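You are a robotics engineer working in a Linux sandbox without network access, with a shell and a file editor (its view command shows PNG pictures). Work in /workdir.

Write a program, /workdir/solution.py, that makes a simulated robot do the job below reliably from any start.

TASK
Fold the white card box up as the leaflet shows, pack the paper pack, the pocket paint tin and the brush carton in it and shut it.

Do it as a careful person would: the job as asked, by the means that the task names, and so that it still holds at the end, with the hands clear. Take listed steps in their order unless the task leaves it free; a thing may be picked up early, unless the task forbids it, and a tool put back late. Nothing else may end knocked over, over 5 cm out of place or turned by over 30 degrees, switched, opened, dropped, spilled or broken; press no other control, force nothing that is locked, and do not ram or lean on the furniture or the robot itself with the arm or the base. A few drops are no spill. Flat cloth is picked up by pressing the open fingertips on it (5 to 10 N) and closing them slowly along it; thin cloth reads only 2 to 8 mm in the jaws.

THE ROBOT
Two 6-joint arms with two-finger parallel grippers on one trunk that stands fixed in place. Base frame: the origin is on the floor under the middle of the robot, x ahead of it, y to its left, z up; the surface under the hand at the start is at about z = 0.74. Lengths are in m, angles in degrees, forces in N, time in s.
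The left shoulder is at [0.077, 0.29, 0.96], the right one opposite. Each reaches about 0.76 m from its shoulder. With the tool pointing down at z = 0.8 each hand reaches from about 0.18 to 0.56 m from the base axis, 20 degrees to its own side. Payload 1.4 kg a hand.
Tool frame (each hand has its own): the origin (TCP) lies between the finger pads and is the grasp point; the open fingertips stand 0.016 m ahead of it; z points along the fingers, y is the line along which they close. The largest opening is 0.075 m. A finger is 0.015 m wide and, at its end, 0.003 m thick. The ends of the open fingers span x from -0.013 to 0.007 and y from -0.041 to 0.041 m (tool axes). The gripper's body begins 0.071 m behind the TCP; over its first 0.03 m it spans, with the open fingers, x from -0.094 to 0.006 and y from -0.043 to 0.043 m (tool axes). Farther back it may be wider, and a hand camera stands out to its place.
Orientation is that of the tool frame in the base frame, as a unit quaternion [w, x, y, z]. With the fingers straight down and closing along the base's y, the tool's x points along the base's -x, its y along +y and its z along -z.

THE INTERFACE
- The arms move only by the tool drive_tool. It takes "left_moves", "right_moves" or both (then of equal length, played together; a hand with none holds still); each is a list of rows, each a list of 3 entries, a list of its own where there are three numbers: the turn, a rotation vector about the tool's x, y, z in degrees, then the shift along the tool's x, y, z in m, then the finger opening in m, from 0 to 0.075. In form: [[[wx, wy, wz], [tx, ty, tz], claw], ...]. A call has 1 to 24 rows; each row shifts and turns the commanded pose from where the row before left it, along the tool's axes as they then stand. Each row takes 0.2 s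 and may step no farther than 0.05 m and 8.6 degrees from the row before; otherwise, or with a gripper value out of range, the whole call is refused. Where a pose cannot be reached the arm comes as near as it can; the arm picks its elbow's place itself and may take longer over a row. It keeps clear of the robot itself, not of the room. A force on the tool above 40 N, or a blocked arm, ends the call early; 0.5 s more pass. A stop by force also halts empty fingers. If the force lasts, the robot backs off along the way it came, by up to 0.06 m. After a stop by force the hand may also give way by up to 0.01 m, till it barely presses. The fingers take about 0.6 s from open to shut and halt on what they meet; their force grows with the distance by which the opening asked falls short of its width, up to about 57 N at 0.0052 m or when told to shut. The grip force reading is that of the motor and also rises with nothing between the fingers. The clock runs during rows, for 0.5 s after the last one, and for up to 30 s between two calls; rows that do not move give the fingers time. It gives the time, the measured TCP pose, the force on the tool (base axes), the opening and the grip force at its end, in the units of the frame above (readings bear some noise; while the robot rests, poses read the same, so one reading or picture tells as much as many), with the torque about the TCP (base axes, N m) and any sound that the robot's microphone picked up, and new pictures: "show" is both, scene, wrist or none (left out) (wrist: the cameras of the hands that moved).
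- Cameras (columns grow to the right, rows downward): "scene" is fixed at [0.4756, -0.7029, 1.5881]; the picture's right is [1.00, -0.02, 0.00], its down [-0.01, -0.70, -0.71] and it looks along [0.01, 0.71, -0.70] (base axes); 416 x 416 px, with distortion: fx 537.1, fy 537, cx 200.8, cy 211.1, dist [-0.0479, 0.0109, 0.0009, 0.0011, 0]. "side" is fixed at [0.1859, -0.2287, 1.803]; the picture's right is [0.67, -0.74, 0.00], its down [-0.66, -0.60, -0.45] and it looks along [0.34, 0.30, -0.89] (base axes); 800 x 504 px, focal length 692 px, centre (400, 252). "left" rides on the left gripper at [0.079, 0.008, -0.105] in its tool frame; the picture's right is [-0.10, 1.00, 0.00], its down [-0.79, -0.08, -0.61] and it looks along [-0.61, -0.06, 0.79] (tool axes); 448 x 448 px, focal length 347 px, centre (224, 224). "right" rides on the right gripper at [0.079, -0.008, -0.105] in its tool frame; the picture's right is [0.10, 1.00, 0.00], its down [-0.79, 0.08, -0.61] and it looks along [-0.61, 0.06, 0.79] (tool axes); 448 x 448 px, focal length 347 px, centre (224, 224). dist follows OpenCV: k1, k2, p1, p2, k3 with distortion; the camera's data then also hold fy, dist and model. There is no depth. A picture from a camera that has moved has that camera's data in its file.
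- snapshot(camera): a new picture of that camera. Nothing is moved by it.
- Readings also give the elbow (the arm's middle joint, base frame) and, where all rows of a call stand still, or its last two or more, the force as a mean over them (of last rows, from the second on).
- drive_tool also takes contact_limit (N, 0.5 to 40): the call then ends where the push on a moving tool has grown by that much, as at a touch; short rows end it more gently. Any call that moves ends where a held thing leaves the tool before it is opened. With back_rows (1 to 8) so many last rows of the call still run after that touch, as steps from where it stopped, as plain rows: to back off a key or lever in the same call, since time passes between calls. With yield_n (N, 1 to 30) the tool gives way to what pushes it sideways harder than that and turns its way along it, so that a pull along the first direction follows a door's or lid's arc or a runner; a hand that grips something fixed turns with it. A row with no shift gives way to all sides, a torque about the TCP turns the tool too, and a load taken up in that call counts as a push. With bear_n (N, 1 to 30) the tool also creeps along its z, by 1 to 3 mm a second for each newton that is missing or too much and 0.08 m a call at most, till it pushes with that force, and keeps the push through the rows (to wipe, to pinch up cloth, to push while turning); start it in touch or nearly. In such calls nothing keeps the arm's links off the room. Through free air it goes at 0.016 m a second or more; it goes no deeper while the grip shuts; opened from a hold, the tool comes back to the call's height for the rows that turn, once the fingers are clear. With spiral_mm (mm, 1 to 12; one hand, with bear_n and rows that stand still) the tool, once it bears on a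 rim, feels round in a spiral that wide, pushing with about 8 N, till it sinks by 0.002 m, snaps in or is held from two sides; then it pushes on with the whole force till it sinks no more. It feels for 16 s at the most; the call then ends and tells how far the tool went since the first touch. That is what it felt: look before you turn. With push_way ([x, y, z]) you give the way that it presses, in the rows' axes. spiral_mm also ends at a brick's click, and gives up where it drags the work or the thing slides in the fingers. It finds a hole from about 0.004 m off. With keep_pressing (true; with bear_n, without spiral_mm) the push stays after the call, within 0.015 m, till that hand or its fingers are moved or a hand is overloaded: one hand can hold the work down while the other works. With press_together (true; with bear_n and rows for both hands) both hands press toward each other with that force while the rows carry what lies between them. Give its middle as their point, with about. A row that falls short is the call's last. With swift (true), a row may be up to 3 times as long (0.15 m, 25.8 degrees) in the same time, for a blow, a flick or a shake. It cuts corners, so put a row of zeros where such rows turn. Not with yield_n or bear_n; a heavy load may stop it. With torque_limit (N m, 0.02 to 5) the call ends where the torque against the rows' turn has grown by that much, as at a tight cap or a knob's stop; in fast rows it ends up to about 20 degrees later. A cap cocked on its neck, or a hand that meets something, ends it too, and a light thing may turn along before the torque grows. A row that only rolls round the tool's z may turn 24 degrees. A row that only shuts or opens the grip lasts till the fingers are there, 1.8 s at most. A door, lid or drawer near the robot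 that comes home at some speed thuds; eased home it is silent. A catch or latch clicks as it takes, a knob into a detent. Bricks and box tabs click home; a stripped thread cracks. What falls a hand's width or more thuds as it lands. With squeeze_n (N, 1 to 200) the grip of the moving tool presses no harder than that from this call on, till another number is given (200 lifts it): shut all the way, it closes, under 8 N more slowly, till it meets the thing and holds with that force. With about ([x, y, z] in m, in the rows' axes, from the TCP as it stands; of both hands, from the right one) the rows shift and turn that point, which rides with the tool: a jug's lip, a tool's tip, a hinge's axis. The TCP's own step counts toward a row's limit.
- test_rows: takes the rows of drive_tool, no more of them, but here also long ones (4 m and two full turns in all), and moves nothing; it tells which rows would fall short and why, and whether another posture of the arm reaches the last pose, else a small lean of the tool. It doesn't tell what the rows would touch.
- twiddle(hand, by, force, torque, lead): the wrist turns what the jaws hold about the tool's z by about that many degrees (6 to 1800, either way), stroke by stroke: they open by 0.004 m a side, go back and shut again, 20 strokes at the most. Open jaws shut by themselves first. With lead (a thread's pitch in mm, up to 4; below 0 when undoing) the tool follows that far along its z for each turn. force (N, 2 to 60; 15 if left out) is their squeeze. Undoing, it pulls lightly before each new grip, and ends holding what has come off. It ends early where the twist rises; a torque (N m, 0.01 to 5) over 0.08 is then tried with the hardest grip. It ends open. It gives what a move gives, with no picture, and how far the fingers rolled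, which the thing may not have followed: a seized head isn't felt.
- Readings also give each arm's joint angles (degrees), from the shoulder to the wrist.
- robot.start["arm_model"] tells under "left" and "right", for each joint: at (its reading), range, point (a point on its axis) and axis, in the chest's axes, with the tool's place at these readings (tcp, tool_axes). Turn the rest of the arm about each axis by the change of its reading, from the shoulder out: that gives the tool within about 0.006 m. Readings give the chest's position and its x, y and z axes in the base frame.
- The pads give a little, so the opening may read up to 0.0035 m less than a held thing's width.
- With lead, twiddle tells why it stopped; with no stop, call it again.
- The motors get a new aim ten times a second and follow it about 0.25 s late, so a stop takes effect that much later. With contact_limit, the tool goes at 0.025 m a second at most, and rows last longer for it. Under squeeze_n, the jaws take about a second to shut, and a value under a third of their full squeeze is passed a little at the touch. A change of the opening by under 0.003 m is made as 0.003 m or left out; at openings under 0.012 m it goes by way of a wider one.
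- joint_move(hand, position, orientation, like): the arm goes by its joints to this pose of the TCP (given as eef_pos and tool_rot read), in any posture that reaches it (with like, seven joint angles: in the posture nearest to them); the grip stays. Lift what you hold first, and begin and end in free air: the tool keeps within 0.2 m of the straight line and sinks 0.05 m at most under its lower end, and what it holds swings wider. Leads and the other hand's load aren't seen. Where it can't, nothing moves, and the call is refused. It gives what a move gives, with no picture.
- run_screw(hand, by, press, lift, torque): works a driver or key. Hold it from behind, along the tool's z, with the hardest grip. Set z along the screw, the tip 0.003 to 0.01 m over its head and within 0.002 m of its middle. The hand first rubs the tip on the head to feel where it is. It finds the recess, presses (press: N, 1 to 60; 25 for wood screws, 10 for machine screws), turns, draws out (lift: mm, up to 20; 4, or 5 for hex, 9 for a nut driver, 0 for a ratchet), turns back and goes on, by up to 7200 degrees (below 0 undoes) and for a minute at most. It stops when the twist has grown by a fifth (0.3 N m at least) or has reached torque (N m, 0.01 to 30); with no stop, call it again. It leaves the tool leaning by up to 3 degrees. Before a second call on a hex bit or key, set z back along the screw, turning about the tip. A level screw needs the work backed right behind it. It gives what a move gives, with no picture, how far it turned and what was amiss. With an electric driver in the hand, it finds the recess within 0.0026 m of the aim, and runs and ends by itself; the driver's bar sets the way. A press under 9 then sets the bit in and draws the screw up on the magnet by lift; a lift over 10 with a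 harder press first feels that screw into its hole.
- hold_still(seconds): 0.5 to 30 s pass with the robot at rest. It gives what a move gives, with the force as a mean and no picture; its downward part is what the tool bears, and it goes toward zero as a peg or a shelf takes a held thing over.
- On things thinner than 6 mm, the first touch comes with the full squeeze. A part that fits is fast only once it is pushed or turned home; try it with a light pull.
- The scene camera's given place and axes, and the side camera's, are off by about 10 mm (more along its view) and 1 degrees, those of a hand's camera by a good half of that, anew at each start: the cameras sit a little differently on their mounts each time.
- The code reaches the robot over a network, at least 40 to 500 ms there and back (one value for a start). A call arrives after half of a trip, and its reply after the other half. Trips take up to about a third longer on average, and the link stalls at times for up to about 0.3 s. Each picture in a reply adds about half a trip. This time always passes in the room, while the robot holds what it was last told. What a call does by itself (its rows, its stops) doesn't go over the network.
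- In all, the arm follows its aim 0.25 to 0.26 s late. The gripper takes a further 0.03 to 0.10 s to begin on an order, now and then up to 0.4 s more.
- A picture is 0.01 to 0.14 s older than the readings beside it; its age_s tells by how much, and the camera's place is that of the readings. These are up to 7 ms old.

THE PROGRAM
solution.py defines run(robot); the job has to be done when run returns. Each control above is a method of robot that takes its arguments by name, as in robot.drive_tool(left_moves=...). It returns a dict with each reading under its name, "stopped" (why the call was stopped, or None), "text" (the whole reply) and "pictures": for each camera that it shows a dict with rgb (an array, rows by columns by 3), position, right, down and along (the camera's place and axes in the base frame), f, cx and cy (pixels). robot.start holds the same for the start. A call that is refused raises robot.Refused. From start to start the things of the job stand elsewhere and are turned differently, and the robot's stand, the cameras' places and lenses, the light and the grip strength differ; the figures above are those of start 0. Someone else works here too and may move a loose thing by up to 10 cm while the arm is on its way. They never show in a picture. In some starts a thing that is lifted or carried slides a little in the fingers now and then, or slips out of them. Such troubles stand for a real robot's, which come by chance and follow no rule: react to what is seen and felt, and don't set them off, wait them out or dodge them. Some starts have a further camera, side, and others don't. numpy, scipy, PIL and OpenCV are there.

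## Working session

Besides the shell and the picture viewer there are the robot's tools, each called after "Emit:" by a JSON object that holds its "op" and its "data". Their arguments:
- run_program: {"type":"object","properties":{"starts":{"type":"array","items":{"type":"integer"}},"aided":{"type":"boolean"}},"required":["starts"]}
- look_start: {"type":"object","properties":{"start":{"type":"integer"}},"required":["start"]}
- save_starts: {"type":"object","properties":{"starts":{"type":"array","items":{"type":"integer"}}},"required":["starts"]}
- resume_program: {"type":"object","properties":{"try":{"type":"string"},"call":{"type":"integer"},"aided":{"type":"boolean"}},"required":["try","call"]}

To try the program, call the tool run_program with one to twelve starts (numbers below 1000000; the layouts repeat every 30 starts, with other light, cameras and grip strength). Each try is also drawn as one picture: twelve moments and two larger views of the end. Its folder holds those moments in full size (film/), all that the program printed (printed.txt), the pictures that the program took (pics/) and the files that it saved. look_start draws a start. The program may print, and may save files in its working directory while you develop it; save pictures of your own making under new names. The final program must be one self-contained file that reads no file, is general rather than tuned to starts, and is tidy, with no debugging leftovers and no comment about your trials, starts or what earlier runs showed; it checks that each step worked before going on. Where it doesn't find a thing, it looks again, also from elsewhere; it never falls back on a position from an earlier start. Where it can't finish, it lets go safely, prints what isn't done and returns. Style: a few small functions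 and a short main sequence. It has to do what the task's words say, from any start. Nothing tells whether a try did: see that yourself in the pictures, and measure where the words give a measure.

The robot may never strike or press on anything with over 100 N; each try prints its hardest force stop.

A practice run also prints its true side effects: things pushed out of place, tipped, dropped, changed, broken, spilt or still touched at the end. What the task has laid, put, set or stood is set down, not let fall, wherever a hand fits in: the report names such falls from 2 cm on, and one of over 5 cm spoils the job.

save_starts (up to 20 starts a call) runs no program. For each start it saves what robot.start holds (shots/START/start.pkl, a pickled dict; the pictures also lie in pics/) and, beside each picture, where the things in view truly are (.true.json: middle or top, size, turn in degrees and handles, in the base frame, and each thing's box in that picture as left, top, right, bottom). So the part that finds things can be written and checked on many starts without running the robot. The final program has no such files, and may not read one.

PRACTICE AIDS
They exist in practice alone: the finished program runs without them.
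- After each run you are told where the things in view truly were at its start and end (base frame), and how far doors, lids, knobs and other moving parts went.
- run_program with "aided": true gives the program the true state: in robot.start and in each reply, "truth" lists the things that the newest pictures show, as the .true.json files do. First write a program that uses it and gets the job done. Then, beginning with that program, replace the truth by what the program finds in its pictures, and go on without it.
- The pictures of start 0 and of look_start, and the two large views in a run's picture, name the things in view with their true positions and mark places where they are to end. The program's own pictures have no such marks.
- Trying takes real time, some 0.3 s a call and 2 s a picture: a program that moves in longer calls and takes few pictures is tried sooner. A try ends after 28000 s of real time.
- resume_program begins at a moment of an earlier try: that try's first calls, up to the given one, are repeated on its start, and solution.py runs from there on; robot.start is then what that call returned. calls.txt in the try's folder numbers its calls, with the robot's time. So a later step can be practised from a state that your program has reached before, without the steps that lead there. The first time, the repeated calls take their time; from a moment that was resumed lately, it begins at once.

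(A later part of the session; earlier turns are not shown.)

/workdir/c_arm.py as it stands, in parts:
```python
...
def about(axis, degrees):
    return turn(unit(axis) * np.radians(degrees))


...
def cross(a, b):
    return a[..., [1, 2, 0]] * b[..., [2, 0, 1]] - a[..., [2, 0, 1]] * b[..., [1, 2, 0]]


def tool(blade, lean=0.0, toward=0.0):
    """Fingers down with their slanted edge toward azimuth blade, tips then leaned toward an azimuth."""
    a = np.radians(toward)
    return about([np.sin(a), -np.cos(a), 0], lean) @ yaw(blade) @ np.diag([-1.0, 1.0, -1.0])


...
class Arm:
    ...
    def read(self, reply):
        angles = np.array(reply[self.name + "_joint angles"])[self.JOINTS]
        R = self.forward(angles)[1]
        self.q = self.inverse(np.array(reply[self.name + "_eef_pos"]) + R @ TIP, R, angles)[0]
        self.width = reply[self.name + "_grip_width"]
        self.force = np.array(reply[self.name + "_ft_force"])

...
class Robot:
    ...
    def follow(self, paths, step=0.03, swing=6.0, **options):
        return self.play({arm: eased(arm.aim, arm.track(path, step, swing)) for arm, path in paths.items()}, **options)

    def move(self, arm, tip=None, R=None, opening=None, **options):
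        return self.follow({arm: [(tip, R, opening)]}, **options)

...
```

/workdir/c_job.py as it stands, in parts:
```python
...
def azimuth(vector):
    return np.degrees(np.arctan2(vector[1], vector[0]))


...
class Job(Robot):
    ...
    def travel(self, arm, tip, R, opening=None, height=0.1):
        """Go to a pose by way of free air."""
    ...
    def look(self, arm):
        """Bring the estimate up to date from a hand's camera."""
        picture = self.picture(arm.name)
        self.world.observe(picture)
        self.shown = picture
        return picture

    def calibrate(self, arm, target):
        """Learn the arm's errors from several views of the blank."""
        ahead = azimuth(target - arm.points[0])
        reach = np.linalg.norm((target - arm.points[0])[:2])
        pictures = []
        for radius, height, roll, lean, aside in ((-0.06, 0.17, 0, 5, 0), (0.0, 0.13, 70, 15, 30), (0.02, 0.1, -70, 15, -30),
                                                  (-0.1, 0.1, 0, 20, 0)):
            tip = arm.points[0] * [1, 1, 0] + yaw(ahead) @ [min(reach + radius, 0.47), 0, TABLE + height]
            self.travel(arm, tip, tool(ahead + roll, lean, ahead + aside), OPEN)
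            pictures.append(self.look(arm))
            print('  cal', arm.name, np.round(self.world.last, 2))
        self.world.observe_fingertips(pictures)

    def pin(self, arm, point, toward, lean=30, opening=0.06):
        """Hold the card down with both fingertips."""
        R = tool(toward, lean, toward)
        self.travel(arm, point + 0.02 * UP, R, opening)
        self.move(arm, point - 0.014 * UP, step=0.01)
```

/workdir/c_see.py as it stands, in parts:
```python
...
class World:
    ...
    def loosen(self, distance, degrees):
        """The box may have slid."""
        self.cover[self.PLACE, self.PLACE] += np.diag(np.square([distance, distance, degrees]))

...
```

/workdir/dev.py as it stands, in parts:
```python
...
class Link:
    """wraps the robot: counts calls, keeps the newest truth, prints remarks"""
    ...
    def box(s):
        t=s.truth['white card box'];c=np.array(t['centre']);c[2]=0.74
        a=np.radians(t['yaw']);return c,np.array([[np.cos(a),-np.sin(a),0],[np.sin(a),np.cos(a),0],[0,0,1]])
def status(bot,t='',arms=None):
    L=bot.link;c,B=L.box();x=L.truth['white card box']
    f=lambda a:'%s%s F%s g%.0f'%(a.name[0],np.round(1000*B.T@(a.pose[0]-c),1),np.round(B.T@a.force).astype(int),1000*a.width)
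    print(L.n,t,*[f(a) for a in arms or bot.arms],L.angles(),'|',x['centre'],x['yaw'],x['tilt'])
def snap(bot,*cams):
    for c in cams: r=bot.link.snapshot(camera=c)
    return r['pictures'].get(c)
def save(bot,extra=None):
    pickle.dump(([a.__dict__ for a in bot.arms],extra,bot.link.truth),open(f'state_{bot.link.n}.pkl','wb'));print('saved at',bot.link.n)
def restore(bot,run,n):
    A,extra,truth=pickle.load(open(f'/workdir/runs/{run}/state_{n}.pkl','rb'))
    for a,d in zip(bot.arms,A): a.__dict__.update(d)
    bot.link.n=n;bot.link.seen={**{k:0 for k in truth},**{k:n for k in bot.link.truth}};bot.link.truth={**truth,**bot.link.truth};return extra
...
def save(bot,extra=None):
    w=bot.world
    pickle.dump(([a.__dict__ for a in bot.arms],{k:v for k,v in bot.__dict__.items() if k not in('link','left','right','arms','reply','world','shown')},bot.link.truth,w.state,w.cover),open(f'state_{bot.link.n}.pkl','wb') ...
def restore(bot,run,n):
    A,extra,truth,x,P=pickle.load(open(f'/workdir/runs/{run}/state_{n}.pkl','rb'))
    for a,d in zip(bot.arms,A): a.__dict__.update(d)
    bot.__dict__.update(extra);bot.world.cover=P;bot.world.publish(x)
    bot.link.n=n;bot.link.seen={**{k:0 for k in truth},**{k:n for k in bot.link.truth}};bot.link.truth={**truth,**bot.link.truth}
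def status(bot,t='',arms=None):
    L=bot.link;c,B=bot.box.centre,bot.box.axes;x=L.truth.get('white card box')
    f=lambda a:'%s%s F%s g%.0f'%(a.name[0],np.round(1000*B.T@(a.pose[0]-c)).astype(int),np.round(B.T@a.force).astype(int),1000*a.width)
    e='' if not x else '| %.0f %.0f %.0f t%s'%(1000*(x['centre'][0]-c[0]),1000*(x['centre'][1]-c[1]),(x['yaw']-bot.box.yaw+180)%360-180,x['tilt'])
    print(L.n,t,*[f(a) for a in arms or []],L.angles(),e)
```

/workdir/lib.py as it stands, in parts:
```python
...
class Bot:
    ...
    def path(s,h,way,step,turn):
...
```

Emit:
{"op": "run_program", "data": {"starts": [18,6,1,25], "aided": true}}

```text
start 18: the program ran to its end; ended at 56 s after 27 calls; force stops 0; side effects: kit box is still touched; picture: runs/016_start18/film.png
truly, at the start (base frame, m): white card box middle [0.425, 0.082, 0.741], turned 0.0 degrees; paper pack middle [0.293, -0.107, 0.748], turned 147.0 degrees; white card box inside top [0.425, 0.083, 0.743], turned 0.0 degrees; pocket paint tin middle [0.311, -0.221, 0.749], turned -162.0 degrees; brush carton middle [0.585, -0.137, 0.748], turned -134.0 degrees; white card box left side middle [0.313, 0.081, 0.741], turned to 0.0 degrees (shut 90.0, open 0.0); white card box left back ear middle [0.313, 0.182, 0.741], turned to 0.0 degrees (shut 90.0, open 0.0); white card box left front ear middle [0.313, -0.021, 0.741], turned to -0.0 degrees (shut 90.0, open 0.0); white card box back wall middle [0.424, 0.183, 0.741], turned to -0.0 degrees (shut 90.0, open 0.0); white card box front wall middle [0.425, -0.02, 0.741], turned to -0.0 degrees (shut 90.0, open 0.0); white card box wall top middle [0.425, -0.049, 0.741], turned to -0.0 degrees (shut 90.0, open 0.0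); white card box left lid wing middle [0.323, 0.283, 0.741], turned to 0.0 degrees (shut 90.0, open 0.0); white card box inner wall middle [0.425, -0.077, 0.741], turned to -0.0 degrees (shut 90.0, open 0.0); white card box lid middle [0.424, 0.28, 0.741], turned to 0.0 degrees (shut 90.0, open 0.0); white card box right side middle [0.536, 0.082, 0.741], turned to 0.0 degrees (shut 90.0, open 0.0); white card box right back ear middle [0.536, 0.183, 0.741], turned to 0.0 degrees (shut 90.0, open 0.0)
truly, at the end (base frame, m): white card box middle [0.425, 0.082, 0.741], turned 0.0 degrees; paper pack middle [0.293, -0.107, 0.748], turned 147.0 degrees; white card box inside top [0.425, 0.083, 0.743], turned 0.0 degrees; pocket paint tin middle [0.311, -0.221, 0.749], turned -162.0 degrees; brush carton middle [0.585, -0.137, 0.748], turned -134.0 degrees; white card box back wall middle [0.424, 0.183, 0.742], turned to 0.0 degrees (shut 90.0, open 0.0); white card box right back ear middle [0.536, 0.183, 0.741], turned to 0.0 degrees (shut 90.0, open 0.0); white card box right side middle [0.536, 0.082, 0.741], turned to 0.0 degrees (shut 90.0, open 0.0); white card box lid middle [0.424, 0.28, 0.742], turned to -0.0 degrees (shut 90.0, open 0.0); white card box right lid wing middle [0.525, 0.283, 0.742], turned to 0.0 degrees (shut 90.0, open 0.0); white card box left back ear middle [0.313, 0.182, 0.741], turned to 0.0 degrees (shut 90.0, open 0.0); white card box left side middle [0.313, 0.081, 0.741], turned to -0.0 degrees (shut 90.0, open 0.0); white card box front wall middle [0.425, -0.02, 0.742], turned to 0.0 degrees (shut 90.0, open 0.0); white card box right front ear middle [0.536, -0.021, 0.742], turned to 0.0 degrees (shut 90.0, open 0.0); white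 card box wall top middle [0.425, -0.049, 0.742], turned to 0.0 degrees (shut 90.0, open 0.0); white card box left lid wing middle [0.323, 0.283, 0.742], turned to 0.0 degrees (shut 90.0, open 0.0)
truly, parts that move: white card box left side turns from 90 (shut) to 0 (open) degrees: 0 at the start, 0 to 0 on the way, -0 at the end; white card box left back ear turns from 90 (shut) to 0 (open) degrees: 0 at the start, 0 to 0 on the way, 0 at the end; white card box left front ear turns from 90 (shut) to 0 (open) degrees: -0 at the start, -0 to -0 on the way, -0 at the end; white card box back wall turns from 90 (shut) to 0 (open) degrees: -0 at the start, -0 to -0 on the way, 0 at the end; white card box front wall turns from 90 (shut) to 0 (open) degrees: -0 at the start, -0 to -0 on the way, 0 at the end; white card box wall top turns from 90 (shut) to 0 (open) degrees: -0 at the start, -0 to -0 on the way, 0 at the end; white card box left lid wing turns from 90 (shut) to 0 (open) degrees: 0 at the start, 0 to 0 on the way, 0 at the end; white card box inner wall turns from 90 (shut) to 0 (open) degrees: -0 at the start, -0 to -0 on the way, -0 at the end
0 found  | 2 -4 -0 t0
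  cal right [  1.     1.11 278.  ]
  cal right [  1.     7.43 336.  ]
  cal right [  1.     1.42 130.  ]
  cal right [  0.98   1.6  282.  ]
10   | 6 1 -0 t0
  cal left [  0.99   5.35 292.  ]
  cal left [  1.   5. 159.]
  cal left [  1.     1.54 131.  ]
  cal left [  0.99   2.17 272.  ]
18   | 8 0 -0 t0
[-0.9  0.8 -0.1  2.6 -0.9 -0.3  0.1  0.   0.  -0.  -0.1 -0.2 -0.  -0.   0.1  0.7 -0.2 -0.4  5.1  0.6 -7.3]
[ 0.8 -0.4  0.4  0.8  2.   1.5 -0.  -0.  -0.  -0.   0.1 -0.   0.   0.1  0.   0.1  0.1  0.5 -8.3 -2.9  4.2]
saved at 18
the left hand cannot get there
[ 0.99  7.86 93.  ] [-0.6 -2.2  1. ]
22 touch l[ -2 200   2] F[ 0 -1  7] g0  | 11 -1 -0 t0
[  1.     1.28 197.  ] [-0.3  3.4 -0.4]
27 touch l[39 62  2] F[0 1 6] g0  | 11 -1 -0 t0

start 6: the program ran to its end; ended at 62 s after 28 calls; force stops 0; side effects: kit box is still touched; picture: runs/016_start6/film.png
truly, at the start (base frame, m): white card box middle [0.404, 0.084, 0.741], turned 2.0 degrees; paper pack middle [0.381, -0.217, 0.748], turned 167.0 degrees; white card box inside top [0.404, 0.086, 0.743], turned 2.0 degrees; pocket paint tin middle [0.246, -0.172, 0.749], turned -12.0 degrees; brush carton middle [0.505, -0.221, 0.748], turned 44.0 degrees; white card box left side middle [0.292, 0.079, 0.741], turned to 0.0 degrees (shut 90.0, open 0.0); white card box left back ear middle [0.288, 0.18, 0.741], turned to 0.0 degrees (shut 90.0, open 0.0); white card box left front ear middle [0.297, -0.023, 0.741], turned to -0.0 degrees (shut 90.0, open 0.0); white card box back wall middle [0.399, 0.186, 0.741], turned to -0.0 degrees (shut 90.0, open 0.0); white card box front wall middle [0.408, -0.018, 0.741], turned to -0.0 degrees (shut 90.0, open 0.0); white card box wall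 top middle [0.409, -0.046, 0.741], turned to -0.0 degrees (shut 90.0, open 0.0); white card box inner wall middle [0.41, -0.074, 0.741], turned to -0.0 degrees (shut 90.0, open 0.0); white card box right side middle [0.515, 0.089, 0.741], turned to 0.0 degrees (shut 90.0, open 0.0); white card box left lid wing middle [0.294, 0.281, 0.741], turned to 0.0 degrees (shut 90.0, open 0.0); white card box lid middle [0.395, 0.282, 0.741], turned to 0.0 degrees (shut 90.0, open 0.0); white card box right back ear middle [0.511, 0.19, 0.741], turned to 0.0 degrees (shut 90.0, open 0.0)
truly, at the end (base frame, m): white card box middle [0.404, 0.084, 0.741], turned 2.0 degrees; paper pack middle [0.381, -0.217, 0.748], turned 167.0 degrees; white card box inside top [0.404, 0.086, 0.743], turned 2.0 degrees; pocket paint tin middle [0.246, -0.172, 0.749], turned -12.0 degrees; brush carton middle [0.505, -0.221, 0.748], turned 44.0 degrees; white card box back wall middle [0.399, 0.186, 0.741], turned to 0.0 degrees (shut 90.0, open 0.0); white card box right back ear middle [0.511, 0.19, 0.741], turned to 0.0 degrees (shut 90.0, open 0.0); white card box right side middle [0.515, 0.089, 0.741], turned to 0.0 degrees (shut 90.0, open 0.0); white card box lid middle [0.395, 0.282, 0.742], turned to -0.0 degrees (shut 90.0, open 0.0); white card box right lid wing middle [0.496, 0.289, 0.742], turned to 0.0 degrees (shut 90.0, open 0.0); white card box left back ear middle [0.288, 0.18, 0.741], turned to 0.0 degrees (shut 90.0, open 0.0); white card box left side middle [0.292, 0.079, 0.742], turned to 0.0 degrees (shut 90.0, open 0.0); white card box front wall middle [0.408, -0.018, 0.742], turned to 0.0 degrees (shut 90.0, open 0.0); white card box right front ear middle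 [0.519, -0.014, 0.742], turned to 0.0 degrees (shut 90.0, open 0.0); white card box wall top middle [0.409, -0.046, 0.742], turned to 0.0 degrees (shut 90.0, open 0.0); white card box left lid wing middle [0.294, 0.281, 0.742], turned to 0.0 degrees (shut 90.0, open 0.0)
truly, parts that move: white card box left side turns from 90 (shut) to 0 (open) degrees: 0 at the start, 0 to 0 on the way, 0 at the end; white card box left back ear turns from 90 (shut) to 0 (open) degrees: 0 at the start, 0 to 0 on the way, 0 at the end; white card box left front ear turns from 90 (shut) to 0 (open) degrees: -0 at the start, -0 to -0 on the way, -0 at the end; white card box back wall turns from 90 (shut) to 0 (open) degrees: -0 at the start, -0 to -0 on the way, 0 at the end; white card box front wall turns from 90 (shut) to 0 (open) degrees: -0 at the start, -0 to -0 on the way, 0 at the end; white card box wall top turns from 90 (shut) to 0 (open) degrees: -0 at the start, -0 to -0 on the way, 0 at the end; white card box inner wall turns from 90 (shut) to 0 (open) degrees: -0 at the start, -0 to -0 on the way, -0 at the end; white card box right side turns from 90 (shut) to 0 (open) degrees: 0 at the start, 0 to 0 on the way, 0 at the end
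0 found  | -0 -0 -1 t0
  cal right [  1.    1.9 259. ]
  cal right [  1.     1.15 309.  ]
  cal right [  0.99   2.99 126.  ]
  cal right [  1.     2.27 251.  ]
11   | -1 1 -1 t0
  cal left [  1.     6.07 262.  ]
  cal left [  1.     3.73 147.  ]
  cal left [  1.     1.47 134.  ]
  cal left [  1.     3.46 258.  ]
19   | 5 -1 -1 t0
[-1.6  1.4 -0.5  2.9 -1.4  0.9  0.   0.  -0.  -0.1 -0.1 -0.2 -0.1 -0.   0.1  0.1 -0.  -0.2  3.   0.4 -2.7]
[ 1.7 -1.1  0.8 -1.4  2.3 -0.6 -0.  -0.  -0.  -0.   0.2 -0.1  0.   0.1  0.   0.2 -0.4  0.2  3.3  2.  -7.4]
saved at 19
the left hand cannot get there
[ 0.99  7.41 88.  ] [-0.8 -2.1  1.3]
23 touch l[ -2 201   1] F[-1  1  8] g0  | 8 -2 -1 t0
[  1.   1. 189.] [-0.9  2.6 -0.6]
28 touch l[39 61  2] F[0 1 6] g0  | 8 -2 -1 t0

start 1: the program ran to its end; ended at 72 s after 32 calls; force stops 0; side effects: kit box is still touched; picture: runs/016_start1/film.png
truly, at the start (base frame, m): white card box middle [0.436, 0.172, 0.741], turned 2.0 degrees; paper pack middle [0.46, -0.147, 0.748], turned -83.0 degrees; white card box inside top [0.436, 0.174, 0.743], turned 2.0 degrees; pocket paint tin middle [0.348, -0.154, 0.749], turned -93.0 degrees; brush carton middle [0.58, -0.144, 0.748], turned 17.0 degrees; white card box left side middle [0.325, 0.169, 0.741], turned to 0.0 degrees (shut 90.0, open 0.0); white card box left back ear middle [0.321, 0.27, 0.741], turned to 0.0 degrees (shut 90.0, open 0.0); white card box back wall middle [0.433, 0.274, 0.741], turned to -0.0 degrees (shut 90.0, open 0.0); white card box left front ear middle [0.328, 0.066, 0.741], turned to -0.0 degrees (shut 90.0, open 0.0); white card box front wall middle [0.439, 0.071, 0.741], turned to -0.0 degrees (shut 90.0, open 0.0); white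 card box wall top middle [0.44, 0.042, 0.741], turned to -0.0 degrees (shut 90.0, open 0.0); white card box left lid wing middle [0.329, 0.37, 0.741], turned to 0.0 degrees (shut 90.0, open 0.0); white card box inner wall middle [0.441, 0.014, 0.741], turned to -0.0 degrees (shut 90.0, open 0.0); white card box right side middle [0.548, 0.176, 0.741], turned to 0.0 degrees (shut 90.0, open 0.0); white card box lid middle [0.43, 0.37, 0.741], turned to 0.0 degrees (shut 90.0, open 0.0); white card box right back ear middle [0.544, 0.277, 0.741], turned to 0.0 degrees (shut 90.0, open 0.0)
truly, at the end (base frame, m): white card box middle [0.436, 0.172, 0.741], turned 2.0 degrees; paper pack middle [0.46, -0.147, 0.748], turned -83.0 degrees; white card box inside top [0.436, 0.174, 0.743], turned 2.0 degrees; pocket paint tin middle [0.348, -0.154, 0.749], turned -93.0 degrees; brush carton middle [0.58, -0.144, 0.748], turned 17.0 degrees; white card box back wall middle [0.433, 0.274, 0.741], turned to 0.0 degrees (shut 90.0, open 0.0); white card box right back ear middle [0.544, 0.277, 0.741], turned to 0.0 degrees (shut 90.0, open 0.0); white card box right side middle [0.548, 0.176, 0.741], turned to 0.0 degrees (shut 90.0, open 0.0); white card box lid middle [0.43, 0.37, 0.741], turned to -0.0 degrees (shut 90.0, open 0.0); white card box right lid wing middle [0.531, 0.377, 0.742], turned to 0.0 degrees (shut 90.0, open 0.0); white card box left back ear middle [0.321, 0.27, 0.742], turned to 0.0 degrees (shut 90.0, open 0.0); white card box left side middle [0.325, 0.169, 0.742], turned to 0.0 degrees (shut 90.0, open 0.0); white card box front wall middle [0.439, 0.07, 0.742], turned to 0.0 degrees (shut 90.0, open 0.0); white card box right front ear middle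 [0.551, 0.073, 0.742], turned to 0.0 degrees (shut 90.0, open 0.0); white card box wall top middle [0.44, 0.042, 0.742], turned to 0.0 degrees (shut 90.0, open 0.0); white card box left lid wing middle [0.329, 0.37, 0.742], turned to 0.0 degrees (shut 90.0, open 0.0)
truly, parts that move: white card box left side turns from 90 (shut) to 0 (open) degrees: 0 at the start, 0 to 0 on the way, 0 at the end; white card box left back ear turns from 90 (shut) to 0 (open) degrees: 0 at the start, 0 to 0 on the way, 0 at the end; white card box back wall turns from 90 (shut) to 0 (open) degrees: -0 at the start, -0 to -0 on the way, 0 at the end; white card box left front ear turns from 90 (shut) to 0 (open) degrees: -0 at the start, -0 to -0 on the way, 0 at the end; white card box front wall turns from 90 (shut) to 0 (open) degrees: -0 at the start, -0 to -0 on the way, 0 at the end; white card box wall top turns from 90 (shut) to 0 (open) degrees: -0 at the start, -0 to -0 on the way, 0 at the end; white card box left lid wing turns from 90 (shut) to 0 (open) degrees: 0 at the start, 0 to 0 on the way, 0 at the end; white card box inner wall turns from 90 (shut) to 0 (open) degrees: -0 at the start, -0 to -0 on the way, -0 at the end
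0 found  | 6 4 1 t0
  cal right [  1.    1.8 335. ]
  cal right [  1.   1. 325.]
  cal right [  1.     2.35 133.  ]
  cal right [  0.97   1.52 329.  ]
10   | 6 4 1 t0
  cal left [  1.     1.25 228.  ]
  cal left [  0.97   2.77 157.  ]
  cal left [  1.    3.9 148. ]
  cal left [  0.96   2.89 237.  ]
18   | 1 6 1 t0
[ 1.3 -1.5  0.7 -1.4  1.2  0.2  0.1 -0.  -0.   0.  -0.2 -0.2  0.1  0.   0.   0.3 -0.3 -0.1  5.1  0.8  5.9]
[-1.1  0.9 -0.2  2.2  0.7  0.6 -0.1  0.   0.   0.   0.1 -0.  -0.   0.   0.2  0.6  0.  -0.3 -2.2  1.2  1.4]
saved at 18
[  0.97   1.26 158.  ] [ 1.1  1.  -0.6]
22 touch l[-63   0   4] F[-1  3 14] g0  | 0 6 1 t0
[ 0.99  3.13 87.  ] [-0.5 -1.6 -1.1]
27 touch l[ -2 202   3] F[0 0 8] g0  | 1 6 1 t0
[  1.     1.12 176.  ] [0.5 0.4 0.2]
32 touch l[40 61  2] F[-1  1  8] g0  | 0 6 1 t0

start 25: the program crashed; ended at 6 s after 1 calls; force stops 0; side effects: none; picture: runs/016_start25/film.png
truly, at the start (base frame, m): white card box middle [0.542, 0.153, 0.741], turned 38.0 degrees; paper pack middle [0.565, -0.253, 0.748], turned -2.0 degrees; white card box inside top [0.541, 0.155, 0.743], turned 38.0 degrees; pocket paint tin middle [0.426, -0.149, 0.749], turned 88.0 degrees; brush carton middle [0.58, -0.134, 0.748], turned 121.0 degrees; white card box left back ear middle [0.392, 0.163, 0.741], turned to 0.0 degrees (shut 90.0, open 0.0); white card box left lid wing middle [0.338, 0.248, 0.741], turned to 0.0 degrees (shut 90.0, open 0.0); white card box left side middle [0.455, 0.084, 0.741], turned to 0.0 degrees (shut 90.0, open 0.0); white card box back wall middle [0.479, 0.233, 0.741], turned to -0.0 degrees (shut 90.0, open 0.0); white card box lid middle [0.419, 0.309, 0.741], turned to -0.0 degrees (shut 90.0, open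 0.0); white card box left front ear middle [0.519, 0.004, 0.741], turned to -0.0 degrees (shut 90.0, open 0.0); white card box lid flap middle [0.362, 0.381, 0.741], turned to 0.0 degrees (shut 90.0, open 0.0)
truly, at the end (base frame, m): white card box middle [0.542, 0.153, 0.741], turned 38.0 degrees; paper pack middle [0.565, -0.253, 0.748], turned -2.0 degrees; white card box inside top [0.541, 0.155, 0.743], turned 38.0 degrees; pocket paint tin middle [0.426, -0.149, 0.749], turned 88.0 degrees; brush carton middle [0.58, -0.134, 0.748], turned 121.0 degrees; white card box lid flap middle [0.362, 0.381, 0.741], turned to 0.0 degrees (shut 90.0, open 0.0); brass thumb nut middle [0.419, 0.6, 0.746], turned -90.0 degrees; white card box left lid wing middle [0.338, 0.248, 0.741], turned to 0.0 degrees (shut 90.0, open 0.0); white card box lid middle [0.419, 0.309, 0.741], turned to -0.0 degrees (shut 90.0, open 0.0); white card box right lid wing middle [0.496, 0.374, 0.741], turned to 0.0 degrees (shut 90.0, open 0.0); white page block middle [0.584, 0.566, 0.801], turned 0.0 degrees; white card box left back ear middle [0.392, 0.163, 0.741], turned to 0.0 degrees (shut 90.0, open 0.0); white card box back wall middle [0.479, 0.233, 0.741], turned to -0.0 degrees (shut 90.0, open 0.0)
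truly, parts that move: white card box left back ear turns from 90 (shut) to 0 (open) degrees: 0 at the start, 0 to 0 on the way, 0 at the end; white card box left lid wing turns from 90 (shut) to 0 (open) degrees: 0 at the start, 0 to 0 on the way, 0 at the end; white card box left side turns from 90 (shut) to 0 (open) degrees: 0 at the start, 0 to 0 on the way, 0 at the end; white card box back wall turns from 90 (shut) to 0 (open) degrees: -0 at the start, -0 to -0 on the way, -0 at the end; white card box lid turns from 90 (shut) to 0 (open) degrees: -0 at the start, -0 to -0 on the way, -0 at the end; white card box left front ear turns from 90 (shut) to 0 (open) degrees: -0 at the start, -0 to -0 on the way, -0 at the end; white card box lid flap turns from 90 (shut) to 0 (open) degrees: 0 at the start, 0 to 0 on the way, 0 at the end; white card box right lid wing turns from 90 (shut) to 0 (open) degrees: 0 at the start, 0 to 0 on the way, 0 at the end
0 found  | -6 -0 -0 t0
Traceback (most recent call last):
  File "solution.py", line 7, in run
    bot.park(L);bot.calibrate(R,bot.box.at(0,-120));bot.park(R);status(bot)
                ~~~~~~~~~~~~~^^^^^^^^^^^^^^^^^^^^^^
  File "/workdir/c_job.py", line 67, in calibrate
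    self.travel(arm, tip, tool(ahead + roll, lean, ahead + aside), OPEN)
    ~~~~~~~~~~~^^^^^^^^^^^^^^^^^^^^^^^^^^^^^^^^^^^^^^^^^^^^^^^^^^^^^^^^^
  File "/workdir/c_job.py", line 44, in travel
    raise Failed(f"the {arm.name} hand cannot get there")
c_arm.Failed: the right hand cannot get there
```

```bash
cd /workdir && sed -i 's/min(reach + radius, 0.47)/min(reach, 0.45) + radius/' c_job.py && cat > c_fold.py <<'E'
from c_job import *

# ---------------------------------------------------------------- folding


class Crease:
    """A panel whose crease lies on the table, seen in a cut across the crease."""

    def __init__(self, box, name, along, width):
        k = NAMES.index(name)
        self.axis = box.hinges[k]
        self.out = cross(UP, self.axis)
        way = box.axes[:, 1] if abs(self.axis @ box.axes[:, 1]) > 0.5 else box.axes[:, 0]
        self.origin = box.pivots[k] + along / 1000 * way
        self.width = width

    def point(self, out, up):
        """A point out from the crease and up from the table, in mm."""
        return np.r_[self.origin[:2], TABLE] + (out * self.out + up * UP) / 1000

    def arc(self, angle, radius, behind=0.0):
        """A point on the panel folded to an angle, or behind it."""
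        return self.origin + about(self.axis, angle) @ (radius * self.out - behind * UP) / 1000

    def hand(self, blade, lean):
        """Jaws across the crease, turned about it the way that the panel folds."""
        return about(self.axis, lean) @ tool(azimuth(blade * self.axis))


def prise(bot, arm, crease, blade, start=0.0, turns=25):
    """Squeeze a flat panel between its edge and its crease and turn it up."""
    span = (crease.width + 3) * np.cos(np.radians(start))

    def pose(lean, depth):
        inner = crease.point(-3, 2.8 - depth)
        return inner + about(crease.axis, lean) @ crease.out * span / 2000, crease.hand(blade, lean)

    bot.move(arm, *pose(-4, -8), opening=(span + 11) / 1000, step=0.02)
    bot.move(arm, *pose(-4, 9), step=0.006)
    bot.move(arm, opening=0.0, squeeze_n=12)
    bot.move(arm, *pose(-4, 14), step=0.006)
    status(bot, 'squeezed', [arm])
    bot.follow({arm: [(*pose(lean, 12), None) for lean in np.arange(0, turns + 1, 5)]})
    status(bot, 'turned', [arm])
    bot.move(arm, opening=OPEN, squeeze_n=200)
    bot.move(arm, *pose(0, -40))
from dev import status
E
cat > solution.py <<'E'
import sys; sys.path.insert(0,'/workdir')
from c_fold import *
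from dev import *
def run(robot):
    bot=Job(Link(robot));L,R=bot.arms;w=bot.world
    restore(bot,'016_start18',18)
    bot.pin(R,bot.box.at(30,-110),50)
    c=Crease(bot.box,'left side',35,49.7);b=-1
    bot.travel(L,c.point(25,70),c.hand(b,0),OPEN,0.07);bot.look(L);print(w.last);snap(bot,'side')
    c=Crease(bot.box,'left side',35,49.7)
    prise(bot,L,c,b);status(bot,'rest');save(bot)
    bot.follow({L:[(c.point(62,15),c.hand(b,0),0.0),(c.point(62,-2),None,None)]},step=0.015);status(bot,'',[L])
    bot.move(L,c.point(45,-1),step=0.006);status(bot,'',[L])
    for a in(15,30,45):
        bot.move(L,c.point(49.7*np.cos(np.radians(a))-5,49.7*np.sin(np.radians(a))-5),step=0.005);status(bot,a,[L])
    bot.follow({L:[(c.arc(a,33,4),None,None) for a in(90,110,130,150,170,190)]},step=0.01);status(bot,'flat',[L])
    snap(bot,'side')
    bot.follow({L:[(c.arc(a,40,5),None,None) for a in(160,140,120,100,80,60)]},step=0.01)
    bot.move(L,c.point(40,90));status(bot,'rest');snap(bot,'side','scene');save(bot)
E
```

```text
(no output)
```

Emit:
{"op": "resume_program", "data": {"try": "016_start18", "call": 18, "aided": true}}

```text
start 18: the program ran to its end; ended at 84 s after 24 calls; force stops 0; side effects: kit box front is still touched; kit box inner is still touched; picture: runs/017_start18/film.png
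truly, at the start (base frame, m): white card box middle [0.425, 0.082, 0.741], turned 0.0 degrees; paper pack middle [0.293, -0.107, 0.748], turned 147.0 degrees; white card box inside top [0.425, 0.083, 0.743], turned 0.0 degrees; pocket paint tin middle [0.311, -0.221, 0.749], turned -162.0 degrees; brush carton middle [0.585, -0.137, 0.748], turned -134.0 degrees; white card box left side middle [0.313, 0.081, 0.741], turned to 0.0 degrees (shut 90.0, open 0.0); white card box left back ear middle [0.313, 0.182, 0.741], turned to 0.0 degrees (shut 90.0, open 0.0); white card box left front ear middle [0.313, -0.021, 0.741], turned to -0.0 degrees (shut 90.0, open 0.0); white card box back wall middle [0.424, 0.183, 0.741], turned to -0.0 degrees (shut 90.0, open 0.0); white card box front wall middle [0.425, -0.02, 0.741], turned to -0.0 degrees (shut 90.0, open 0.0); white card box wall top middle [0.425, -0.049, 0.741], turned to -0.0 degrees (shut 90.0, open 0.0); white card box left lid wing middle [0.323, 0.283, 0.741], turned to 0.0 degrees (shut 90.0, open 0.0); white card box inner wall middle [0.425, -0.077, 0.741], turned to -0.0 degrees (shut 90.0, open 0.0); white card box lid middle [0.424, 0.28, 0.741], turned to 0.0 degrees (shut 90.0, open 0.0); white card box right side middle [0.536, 0.082, 0.741], turned to 0.0 degrees (shut 90.0, open 0.0); white card box right back ear middle [0.536, 0.183, 0.741], turned to 0.0 degrees (shut 90.0, open 0.0)
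truly, at the end (base frame, m): white card box middle [0.436, 0.086, 0.741], turned 1.0 degrees; paper pack middle [0.293, -0.107, 0.748], turned 147.0 degrees; white card box inside top [0.436, 0.088, 0.743], turned 1.0 degrees; pocket paint tin middle [0.311, -0.221, 0.749], turned -162.0 degrees; brush carton middle [0.585, -0.137, 0.748], turned -134.0 degrees; white card box wall top middle [0.438, -0.044, 0.741], turned to -0.0 degrees (shut 90.0, open 0.0); white card box front wall middle [0.437, -0.015, 0.741], turned to -0.0 degrees (shut 90.0, open 0.0); white card box inner wall middle [0.438, -0.072, 0.741], turned to 0.1 degrees (shut 90.0, open 0.0); white card box right front ear middle [0.549, -0.015, 0.742], turned to 0.0 degrees (shut 90.0, open 0.0); white card box left side middle [0.325, 0.085, 0.742], turned to 0.0 degrees (shut 90.0, open 0.0); white card box left back ear middle [0.324, 0.186, 0.742], turned to 0.0 degrees (shut 90.0, open 0.0); white card box left front ear middle [0.326, -0.017, 0.742], turned to 0.0 degrees (shut 90.0, open 0.0); white card box right side middle [0.548, 0.087, 0.742], turned to 0.0 degrees (shut 90.0, open 0.0); white card box back wall middle [0.435, 0.188, 0.742], turned to 0.0 degrees (shut 90.0, open 0.0); white card box left lid wing middle [0.333, 0.287, 0.742], turned to 0.0 degrees (shut 90.0, open 0.0); white card box right back ear middle [0.547, 0.189, 0.742], turned to 0.0 degrees (shut 90.0, open 0.0)
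truly, parts that move: white card box left side turns from 90 (shut) to 0 (open) degrees: 0 at the start, 0 to 0 on the way, 0 at the end; white card box left back ear turns from 90 (shut) to 0 (open) degrees: 0 at the start, 0 to 0 on the way, 0 at the end; white card box left front ear turns from 90 (shut) to 0 (open) degrees: -0 at the start, -0 to -0 on the way, 0 at the end; white card box back wall turns from 90 (shut) to 0 (open) degrees: -0 at the start, -0 to -0 on the way, 0 at the end; white card box front wall turns from 90 (shut) to 0 (open) degrees: -0 at the start, -0 to -0 on the way, -0 at the end; white card box wall top turns from 90 (shut) to 0 (open) degrees: -0 at the start, -0.1 to -0 on the way, -0 at the end; white card box left lid wing turns from 90 (shut) to 0 (open) degrees: 0 at the start, 0 to 0 on the way, 0 at the end; white card box inner wall turns from 90 (shut) to 0 (open) degrees: -0 at the start, -0 to 0.1 on the way, 0.1 at the end
(np.float64(0.9603960396039604), np.float64(1.7002879203719337), 101)
28 squeezed l[-117   39    1] F[-3  0 16] g36  | 13 6 1 t0
29 turned l[-116   35   17] F[-5  2  4] g15  | 19 5 -0 t0
31 rest  | 19 5 -0 t0
saved at 31
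32  l[-152   39    0] F[-1  0  7] g0  | 19 5 1 t0
33  l[-150   42    0] F[-6  1  6] g0  | 19 5 1 t0
34 15 l[-133   37    7] F[ 0  0 -2] g0  | 19 5 1 t0
35 30 l[-127   35   19] F[-1 -1 -2] g0  | 19 5 1 t0
36 45 l[-119   35   29] F[-1  1 -2] g0  | 19 5 1 t0
37 flat l[-58  39   2] F[-2  1  5] g0  | 19 5 1 t0
40 rest  | 19 5 1 t0
saved at 42
```

```bash
cd /workdir && for r in 011 012 013; do echo == $r; cut -c1-150 runs/${r}_start18/printed.txt | head -32; done; ls runs/017_start18 runs/017_start18/film runs/013_start18; head -30 runs/013_start18/calls.txt | cut -c1-200 | tail -14
```

```text
== 011
2 (0.0, 0.2, 0.1) l[ -1.5 201.9  99.8] F[-3  0  0] g75  | [0.425, 0.082, 0.741] 0.0 0
5  l[  0.2 199.8  99.8] F[-2  0  1] g75  | [0.425, 0.082, 0.741] 0.0 0
6 (0.0, 0.25, 0.05) l[ -0.7 247.3  48.9] F[0 0 1] g75  | [0.425, 0.082, 0.741] 0.0 0
10  l[ -0.5 250.1  50.7] F[ 3  0 -1] g75  | [0.425, 0.082, 0.741] 0.0 0
11 (0.0, 0.26, 0.05) l[ -2.5 258.4  49. ] F[-3  0  0] g75  | [0.425, 0.082, 0.741] 0.0 0
15  l[ -0.7 260.2  49.3] F[-3  0  1] g75  | [0.425, 0.082, 0.741] 0.0 0
16 (0.03, 0.24, 0.03) l[ 26.  241.8  30. ] F[-3  0  0] g75  | [0.425, 0.082, 0.741] 0.0 0
20  l[ 30.4 239.3  30.4] F[-3  1  0] g75  | [0.425, 0.082, 0.741] 0.0 0
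22  l[-20.8 285.5  13.9] F[ 3 -1 -1] g70  | [0.425, 0.082, 0.741] 0.0 0
23  l[-22.3 286.4   2.4] F[-1 -1  9] g70  | [0.425, 0.082, 0.741] 0.0 0
saved at 24
26  l[-22.1 289.8   2.5] F[0 1 6] g60  | [0.425, 0.08, 0.742] 0.0 0
28 5 l[-20.4 286.7   7.5] F[3 0 3] g46  | [0.425, 0.08, 0.742] 0.0 0
29 10 l[-19.8 277.2   7.6] F[3 0 2] g25  | [0.425, 0.085, 0.742] 0.0 0
30 15 l[-18.5 277.8   8.2] F[2 0 0] g0  | [0.425, 0.088, 0.742] 0.0 0
31 20 l[-21.1 276.3   5.6] F[-3  1  2] g0  | [0.425, 0.088, 0.742] 0.0 0
33 30 l[-21.8 274.    8.7] F[-4  1  1] g0  | [0.425, 0.088, 0.742] 0.0 0
34 40 l[-22.2 271.3  12.2] F[-3  2  0] g0  | [0.425, 0.088, 0.742] 0.0 0
36 50 l[-21.6 267.4  15.6] F[-3  2  0] g0  | [0.425, 0.088, 0.742] 0.0 0
37  l[-19.3 279.3  35.2] F[0 1 6] g74  | [0.425, 0.088, 0.742] 0.0 0
38  l[-20.4 272.9  78. ] F[ 0  1 -2] g75  | [0.424, 0.087, 0.742] 0.0 0
40  l[-20.4 272.9  78. ] F[ 0  1 -2] g75  | [0.424, 0.087, 0.742] 0.0 0
== 012
--- 0.015 6 -4
7  l[-23.2 295.    2.3] F[-3 -1 15] g60  | [0.425, 0.082, 0.741] 0.0 0
10  l[-22.9 300.3   1.6] F[-3  1 11] g37  | [0.425, 0.083, 0.742] 0.0 0
12 0 l[-21.9 299.7   4.4] F[2 2 8] g37 flap=4 | [0.425, 0.083, 0.742] 0.0 0
13 3 l[-21.7 299.4   5.7] F[1 3 9] g37 flap=7 | [0.425, 0.083, 0.742] 0.0 0
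14 6 l[-21.9 299.    6.9] F[ 2  1 10] g37 flap=10 | [0.425, 0.083, 0.742] 0.0 0
15 10 l[-21.9 298.3   8.8] F[1 1 9] g37 flap=13 | [0.425, 0.083, 0.742] 0.0 0
16 15 l[-20.6 292.4   8.1] F[ 0 -1  4] g20  | [0.425, 0.086, 0.742] 0.0 0
18  l[-24.1 299.1  58.3] F[ 0 -1 -1] g30  | [0.425, 0.087, 0.742] 0.0 0
--- 0.022 12 -4
22  l[-23.7 295.7   2.1] F[-3 -2 17] g60  | [0.425, 0.087, 0.742] 0.0 0
24  l[-23.4 300.3   0.9] F[ 0  2 16] g37  | [0.425, 0.089, 0.742] 0.0 0
25 0 l[-22.3 299.5   4.1] F[ 2  2 12] g37 flap=4 | [0.425, 0.089, 0.742] 0.0 0
26 3 l[-22.3 299.2   5.2] F[ 1  2 13] g37 flap=7 | [0.425, 0.089, 0.742] 0.0 0
27 6 l[-22.3 299.    6.6] F[ 2  1 14] g37 flap=10 | [0.425, 0.089, 0.742] 0.0 0
28 10 l[-22.4 298.3   8.3] F[ 1  1 14] g37 flap=14 | [0.425, 0.089, 0.742] 0.0 0
29 15 l[-22.3 297.4  10. ] F[ 1  0 11] g37 flap=19 | [0.425, 0.089, 0.742] 0.0 0
30 20 l[-22.9 296.   10.8] F[ 0 -1 16] g37 flap=24 | [0.425, 0.089, 0.742] 0.0 0
31 30 l[-21.5 289.4  10. ] F[-4 -3 11] g20 flap=5 | [0.426, 0.095, 0.742] 0.0 0
33  l[-18.8 295.1  64.9] F[-1  0 -1] g29 flap=6 | [0.426, 0.096, 0.742] 0.0 0
35  l[-18.8 295.1  64.9] F[-1  0 -1] g29 flap=6 | [0.426, 0.096, 0.742] 0.0 0
== 013
4  gf0.0 l[-23.  295.6   1.8] F[-3 -2 17] g60  | [0.425, 0.082, 0.741] 0.0 0
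6  gf6.7 l[-22.8 299.3   1. ] F[-2  1 16] g39  | [0.425, 0.084, 0.742] 0.0 0
7 fast gf0.0 l[-21.3 281.4   6. ] F[0 0 4] g0 flap=4 | [0.427, 0.091, 0.742] 0.0 0
9  gf0.1 l[-20.7 286.1  13.1] F[-2  1  5] g20 flap=2 | [0.427, 0.091, 0.742] 0.0 0
10  gf0.1 l[-20.2 289.9  64.6] F[ 0 -1 -1] g20 flap=5 | [0.426, 0.09, 0.742] 0.0 0
16  gf0.1 l[-22.1 296.    1.9] F[-2 -3 16] g60 flap=5 | [0.426, 0.09, 0.742] 0.0 0
18  gf9.0 l[-22.  300.2   0.9] F[-1  1 16] g39 flap=5 | [0.426, 0.092, 0.742] 0.0 0
19 fast gf10.0 l[-21.2 285.8  20.4] F[-4 -2  8] g37 flap=60 | [0.417, 0.096, 0.742] -2.0 0
21  gf0.0 l[-20.5 289.6  27.8] F[-2 -2 11] g57 flap=26 | [0.417, 0.096, 0.742] -2.0 0
22  gf0.1 l[-19.1 292.7  80.3] F[ 1 -1 -1] g57 flap=26 | [0.417, 0.096, 0.742] -2.0 0
saved at 22
23  gf0.1 l[-19.1 292.7  80.3] F[ 1 -1 -1] g57 flap=26 | [0.417, 0.096, 0.742] -2.0 0
24  gf0.1 l[-19.1 292.7  80.3] F[ 1 -1 -1] g57 flap=26 | [0.417, 0.096, 0.742] -2.0 0
25  gf0.1 l[-19.1 292.7  80.3] F[ 1 -1 -1] g57 flap=26 | [0.417, 0.096, 0.742] -2.0 0
runs/013_start18:
calls.txt
film
film.png
pics
printed.txt
solution.py
state_22.pkl

runs/017_start18:
calls.txt
film
film.png
pics
printed.txt
solution.py
state_31.pkl
state_42.pkl

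runs/017_start18/film:
00_0s.png
01_7s.png
02_18s.png
03_25s.png
04_32s.png
05_37s.png
06_52s.png
07_61s.png
08_68s.png
09_74s.png
10_84s.png
11_84s.png
12 22.1 s drive_tool
13 22.9 s drive_tool
14 23.7 s drive_tool
15 24.5 s drive_tool
16 27.8 s drive_tool
17 28.6 s drive_tool
18 29.8 s drive_tool
19 32.2 s drive_tool
20 32.4 s snapshot
21 33.7 s drive_tool
22 35.4 s drive_tool
23 46.0 s hold_still
24 56.6 s hold_still
25 67.2 s hold_still
```

View /workdir/runs/017_start18/film.png

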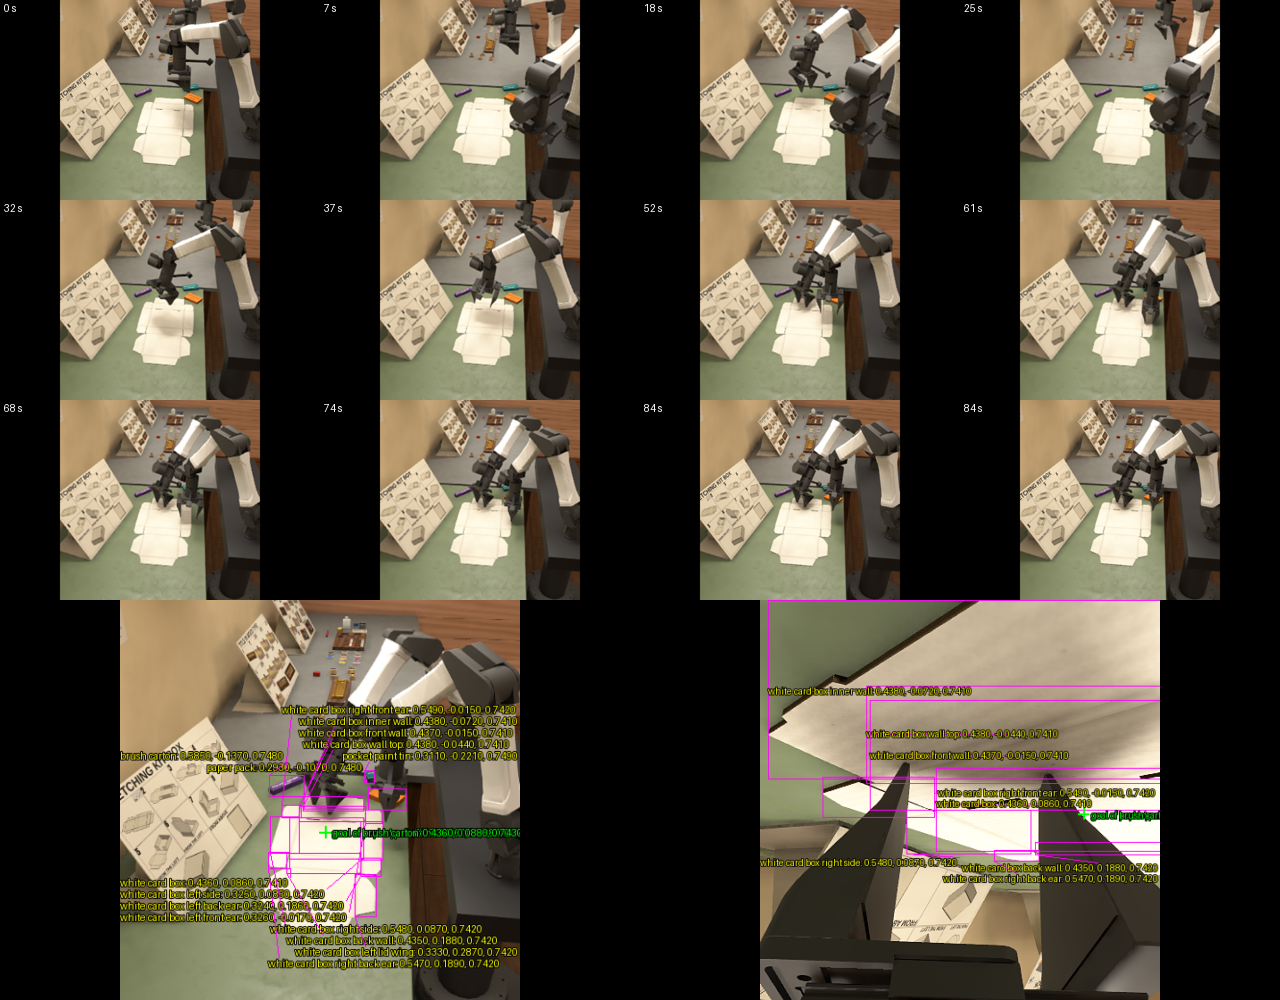

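```bash
cd /workdir && python3 - <<'E'
s=open('c_fold.py').read()
i=s.index('def prise')
s=s[:i]+'''def prise(bot, arm, crease, blade, start=0.0, turns=25, tilt=-2.5, deep=20, squeeze=12):
    """Squeeze a flat panel between its edge and its crease and turn it up."""
    span = crease.width * np.cos(np.radians(start))

    def pose(lean, depth):
        inner = crease.point(0, 2.8 - depth)
        return inner + about(crease.axis, lean) @ crease.out * span / 2000, crease.hand(blade, lean)

    bot.move(arm, *pose(tilt, -8), opening=min((span + 16) / 1000, OPEN), step=0.02)
    bot.move(arm, *pose(tilt, deep), step=0.008)
    status(bot, 'pressed', [arm])
    bot.move(arm, opening=0.0, squeeze_n=squeeze)
    status(bot, 'squeezed', [arm])
    for lean in np.arange(5, turns + 1, 10):
        bot.move(arm, *pose(lean, deep), swing=3)
        status(bot, lean, [arm])
    bot.move(arm, opening=OPEN, squeeze_n=200)
    bot.move(arm, *pose(0, -40))
from dev import status
'''
open('c_fold.py','w').write(s)
E
cat > solution.py <<'E'
import sys; sys.path.insert(0,'/workdir')
from c_fold import *
from dev import *
def run(robot):
    bot=Job(Link(robot));L,R=bot.arms;w=bot.world
    restore(bot,'016_start18',18)
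    for name,al,wd,b,kw in[('left side',35,49.7,-1,dict(tilt=-2.5)),('left wing',15,40.7,-1,dict(tilt=-2)),('flap',0,41.4,1,dict(tilt=-3.5,squeeze=20))]:
      for k in range(2):
        c=Crease(bot.box,name,al,wd);w.loosen(8,2)
        bot.travel(L,c.point(25,70),c.hand(b,0),OPEN,0.07);bot.look(L);print(name,np.round(w.last,2))
        c=Crease(bot.box,name,al,wd)
        prise(bot,L,c,b,turns=35,**kw);status(bot,'rest')
    save(bot)
E
```

```text
(no output)
```

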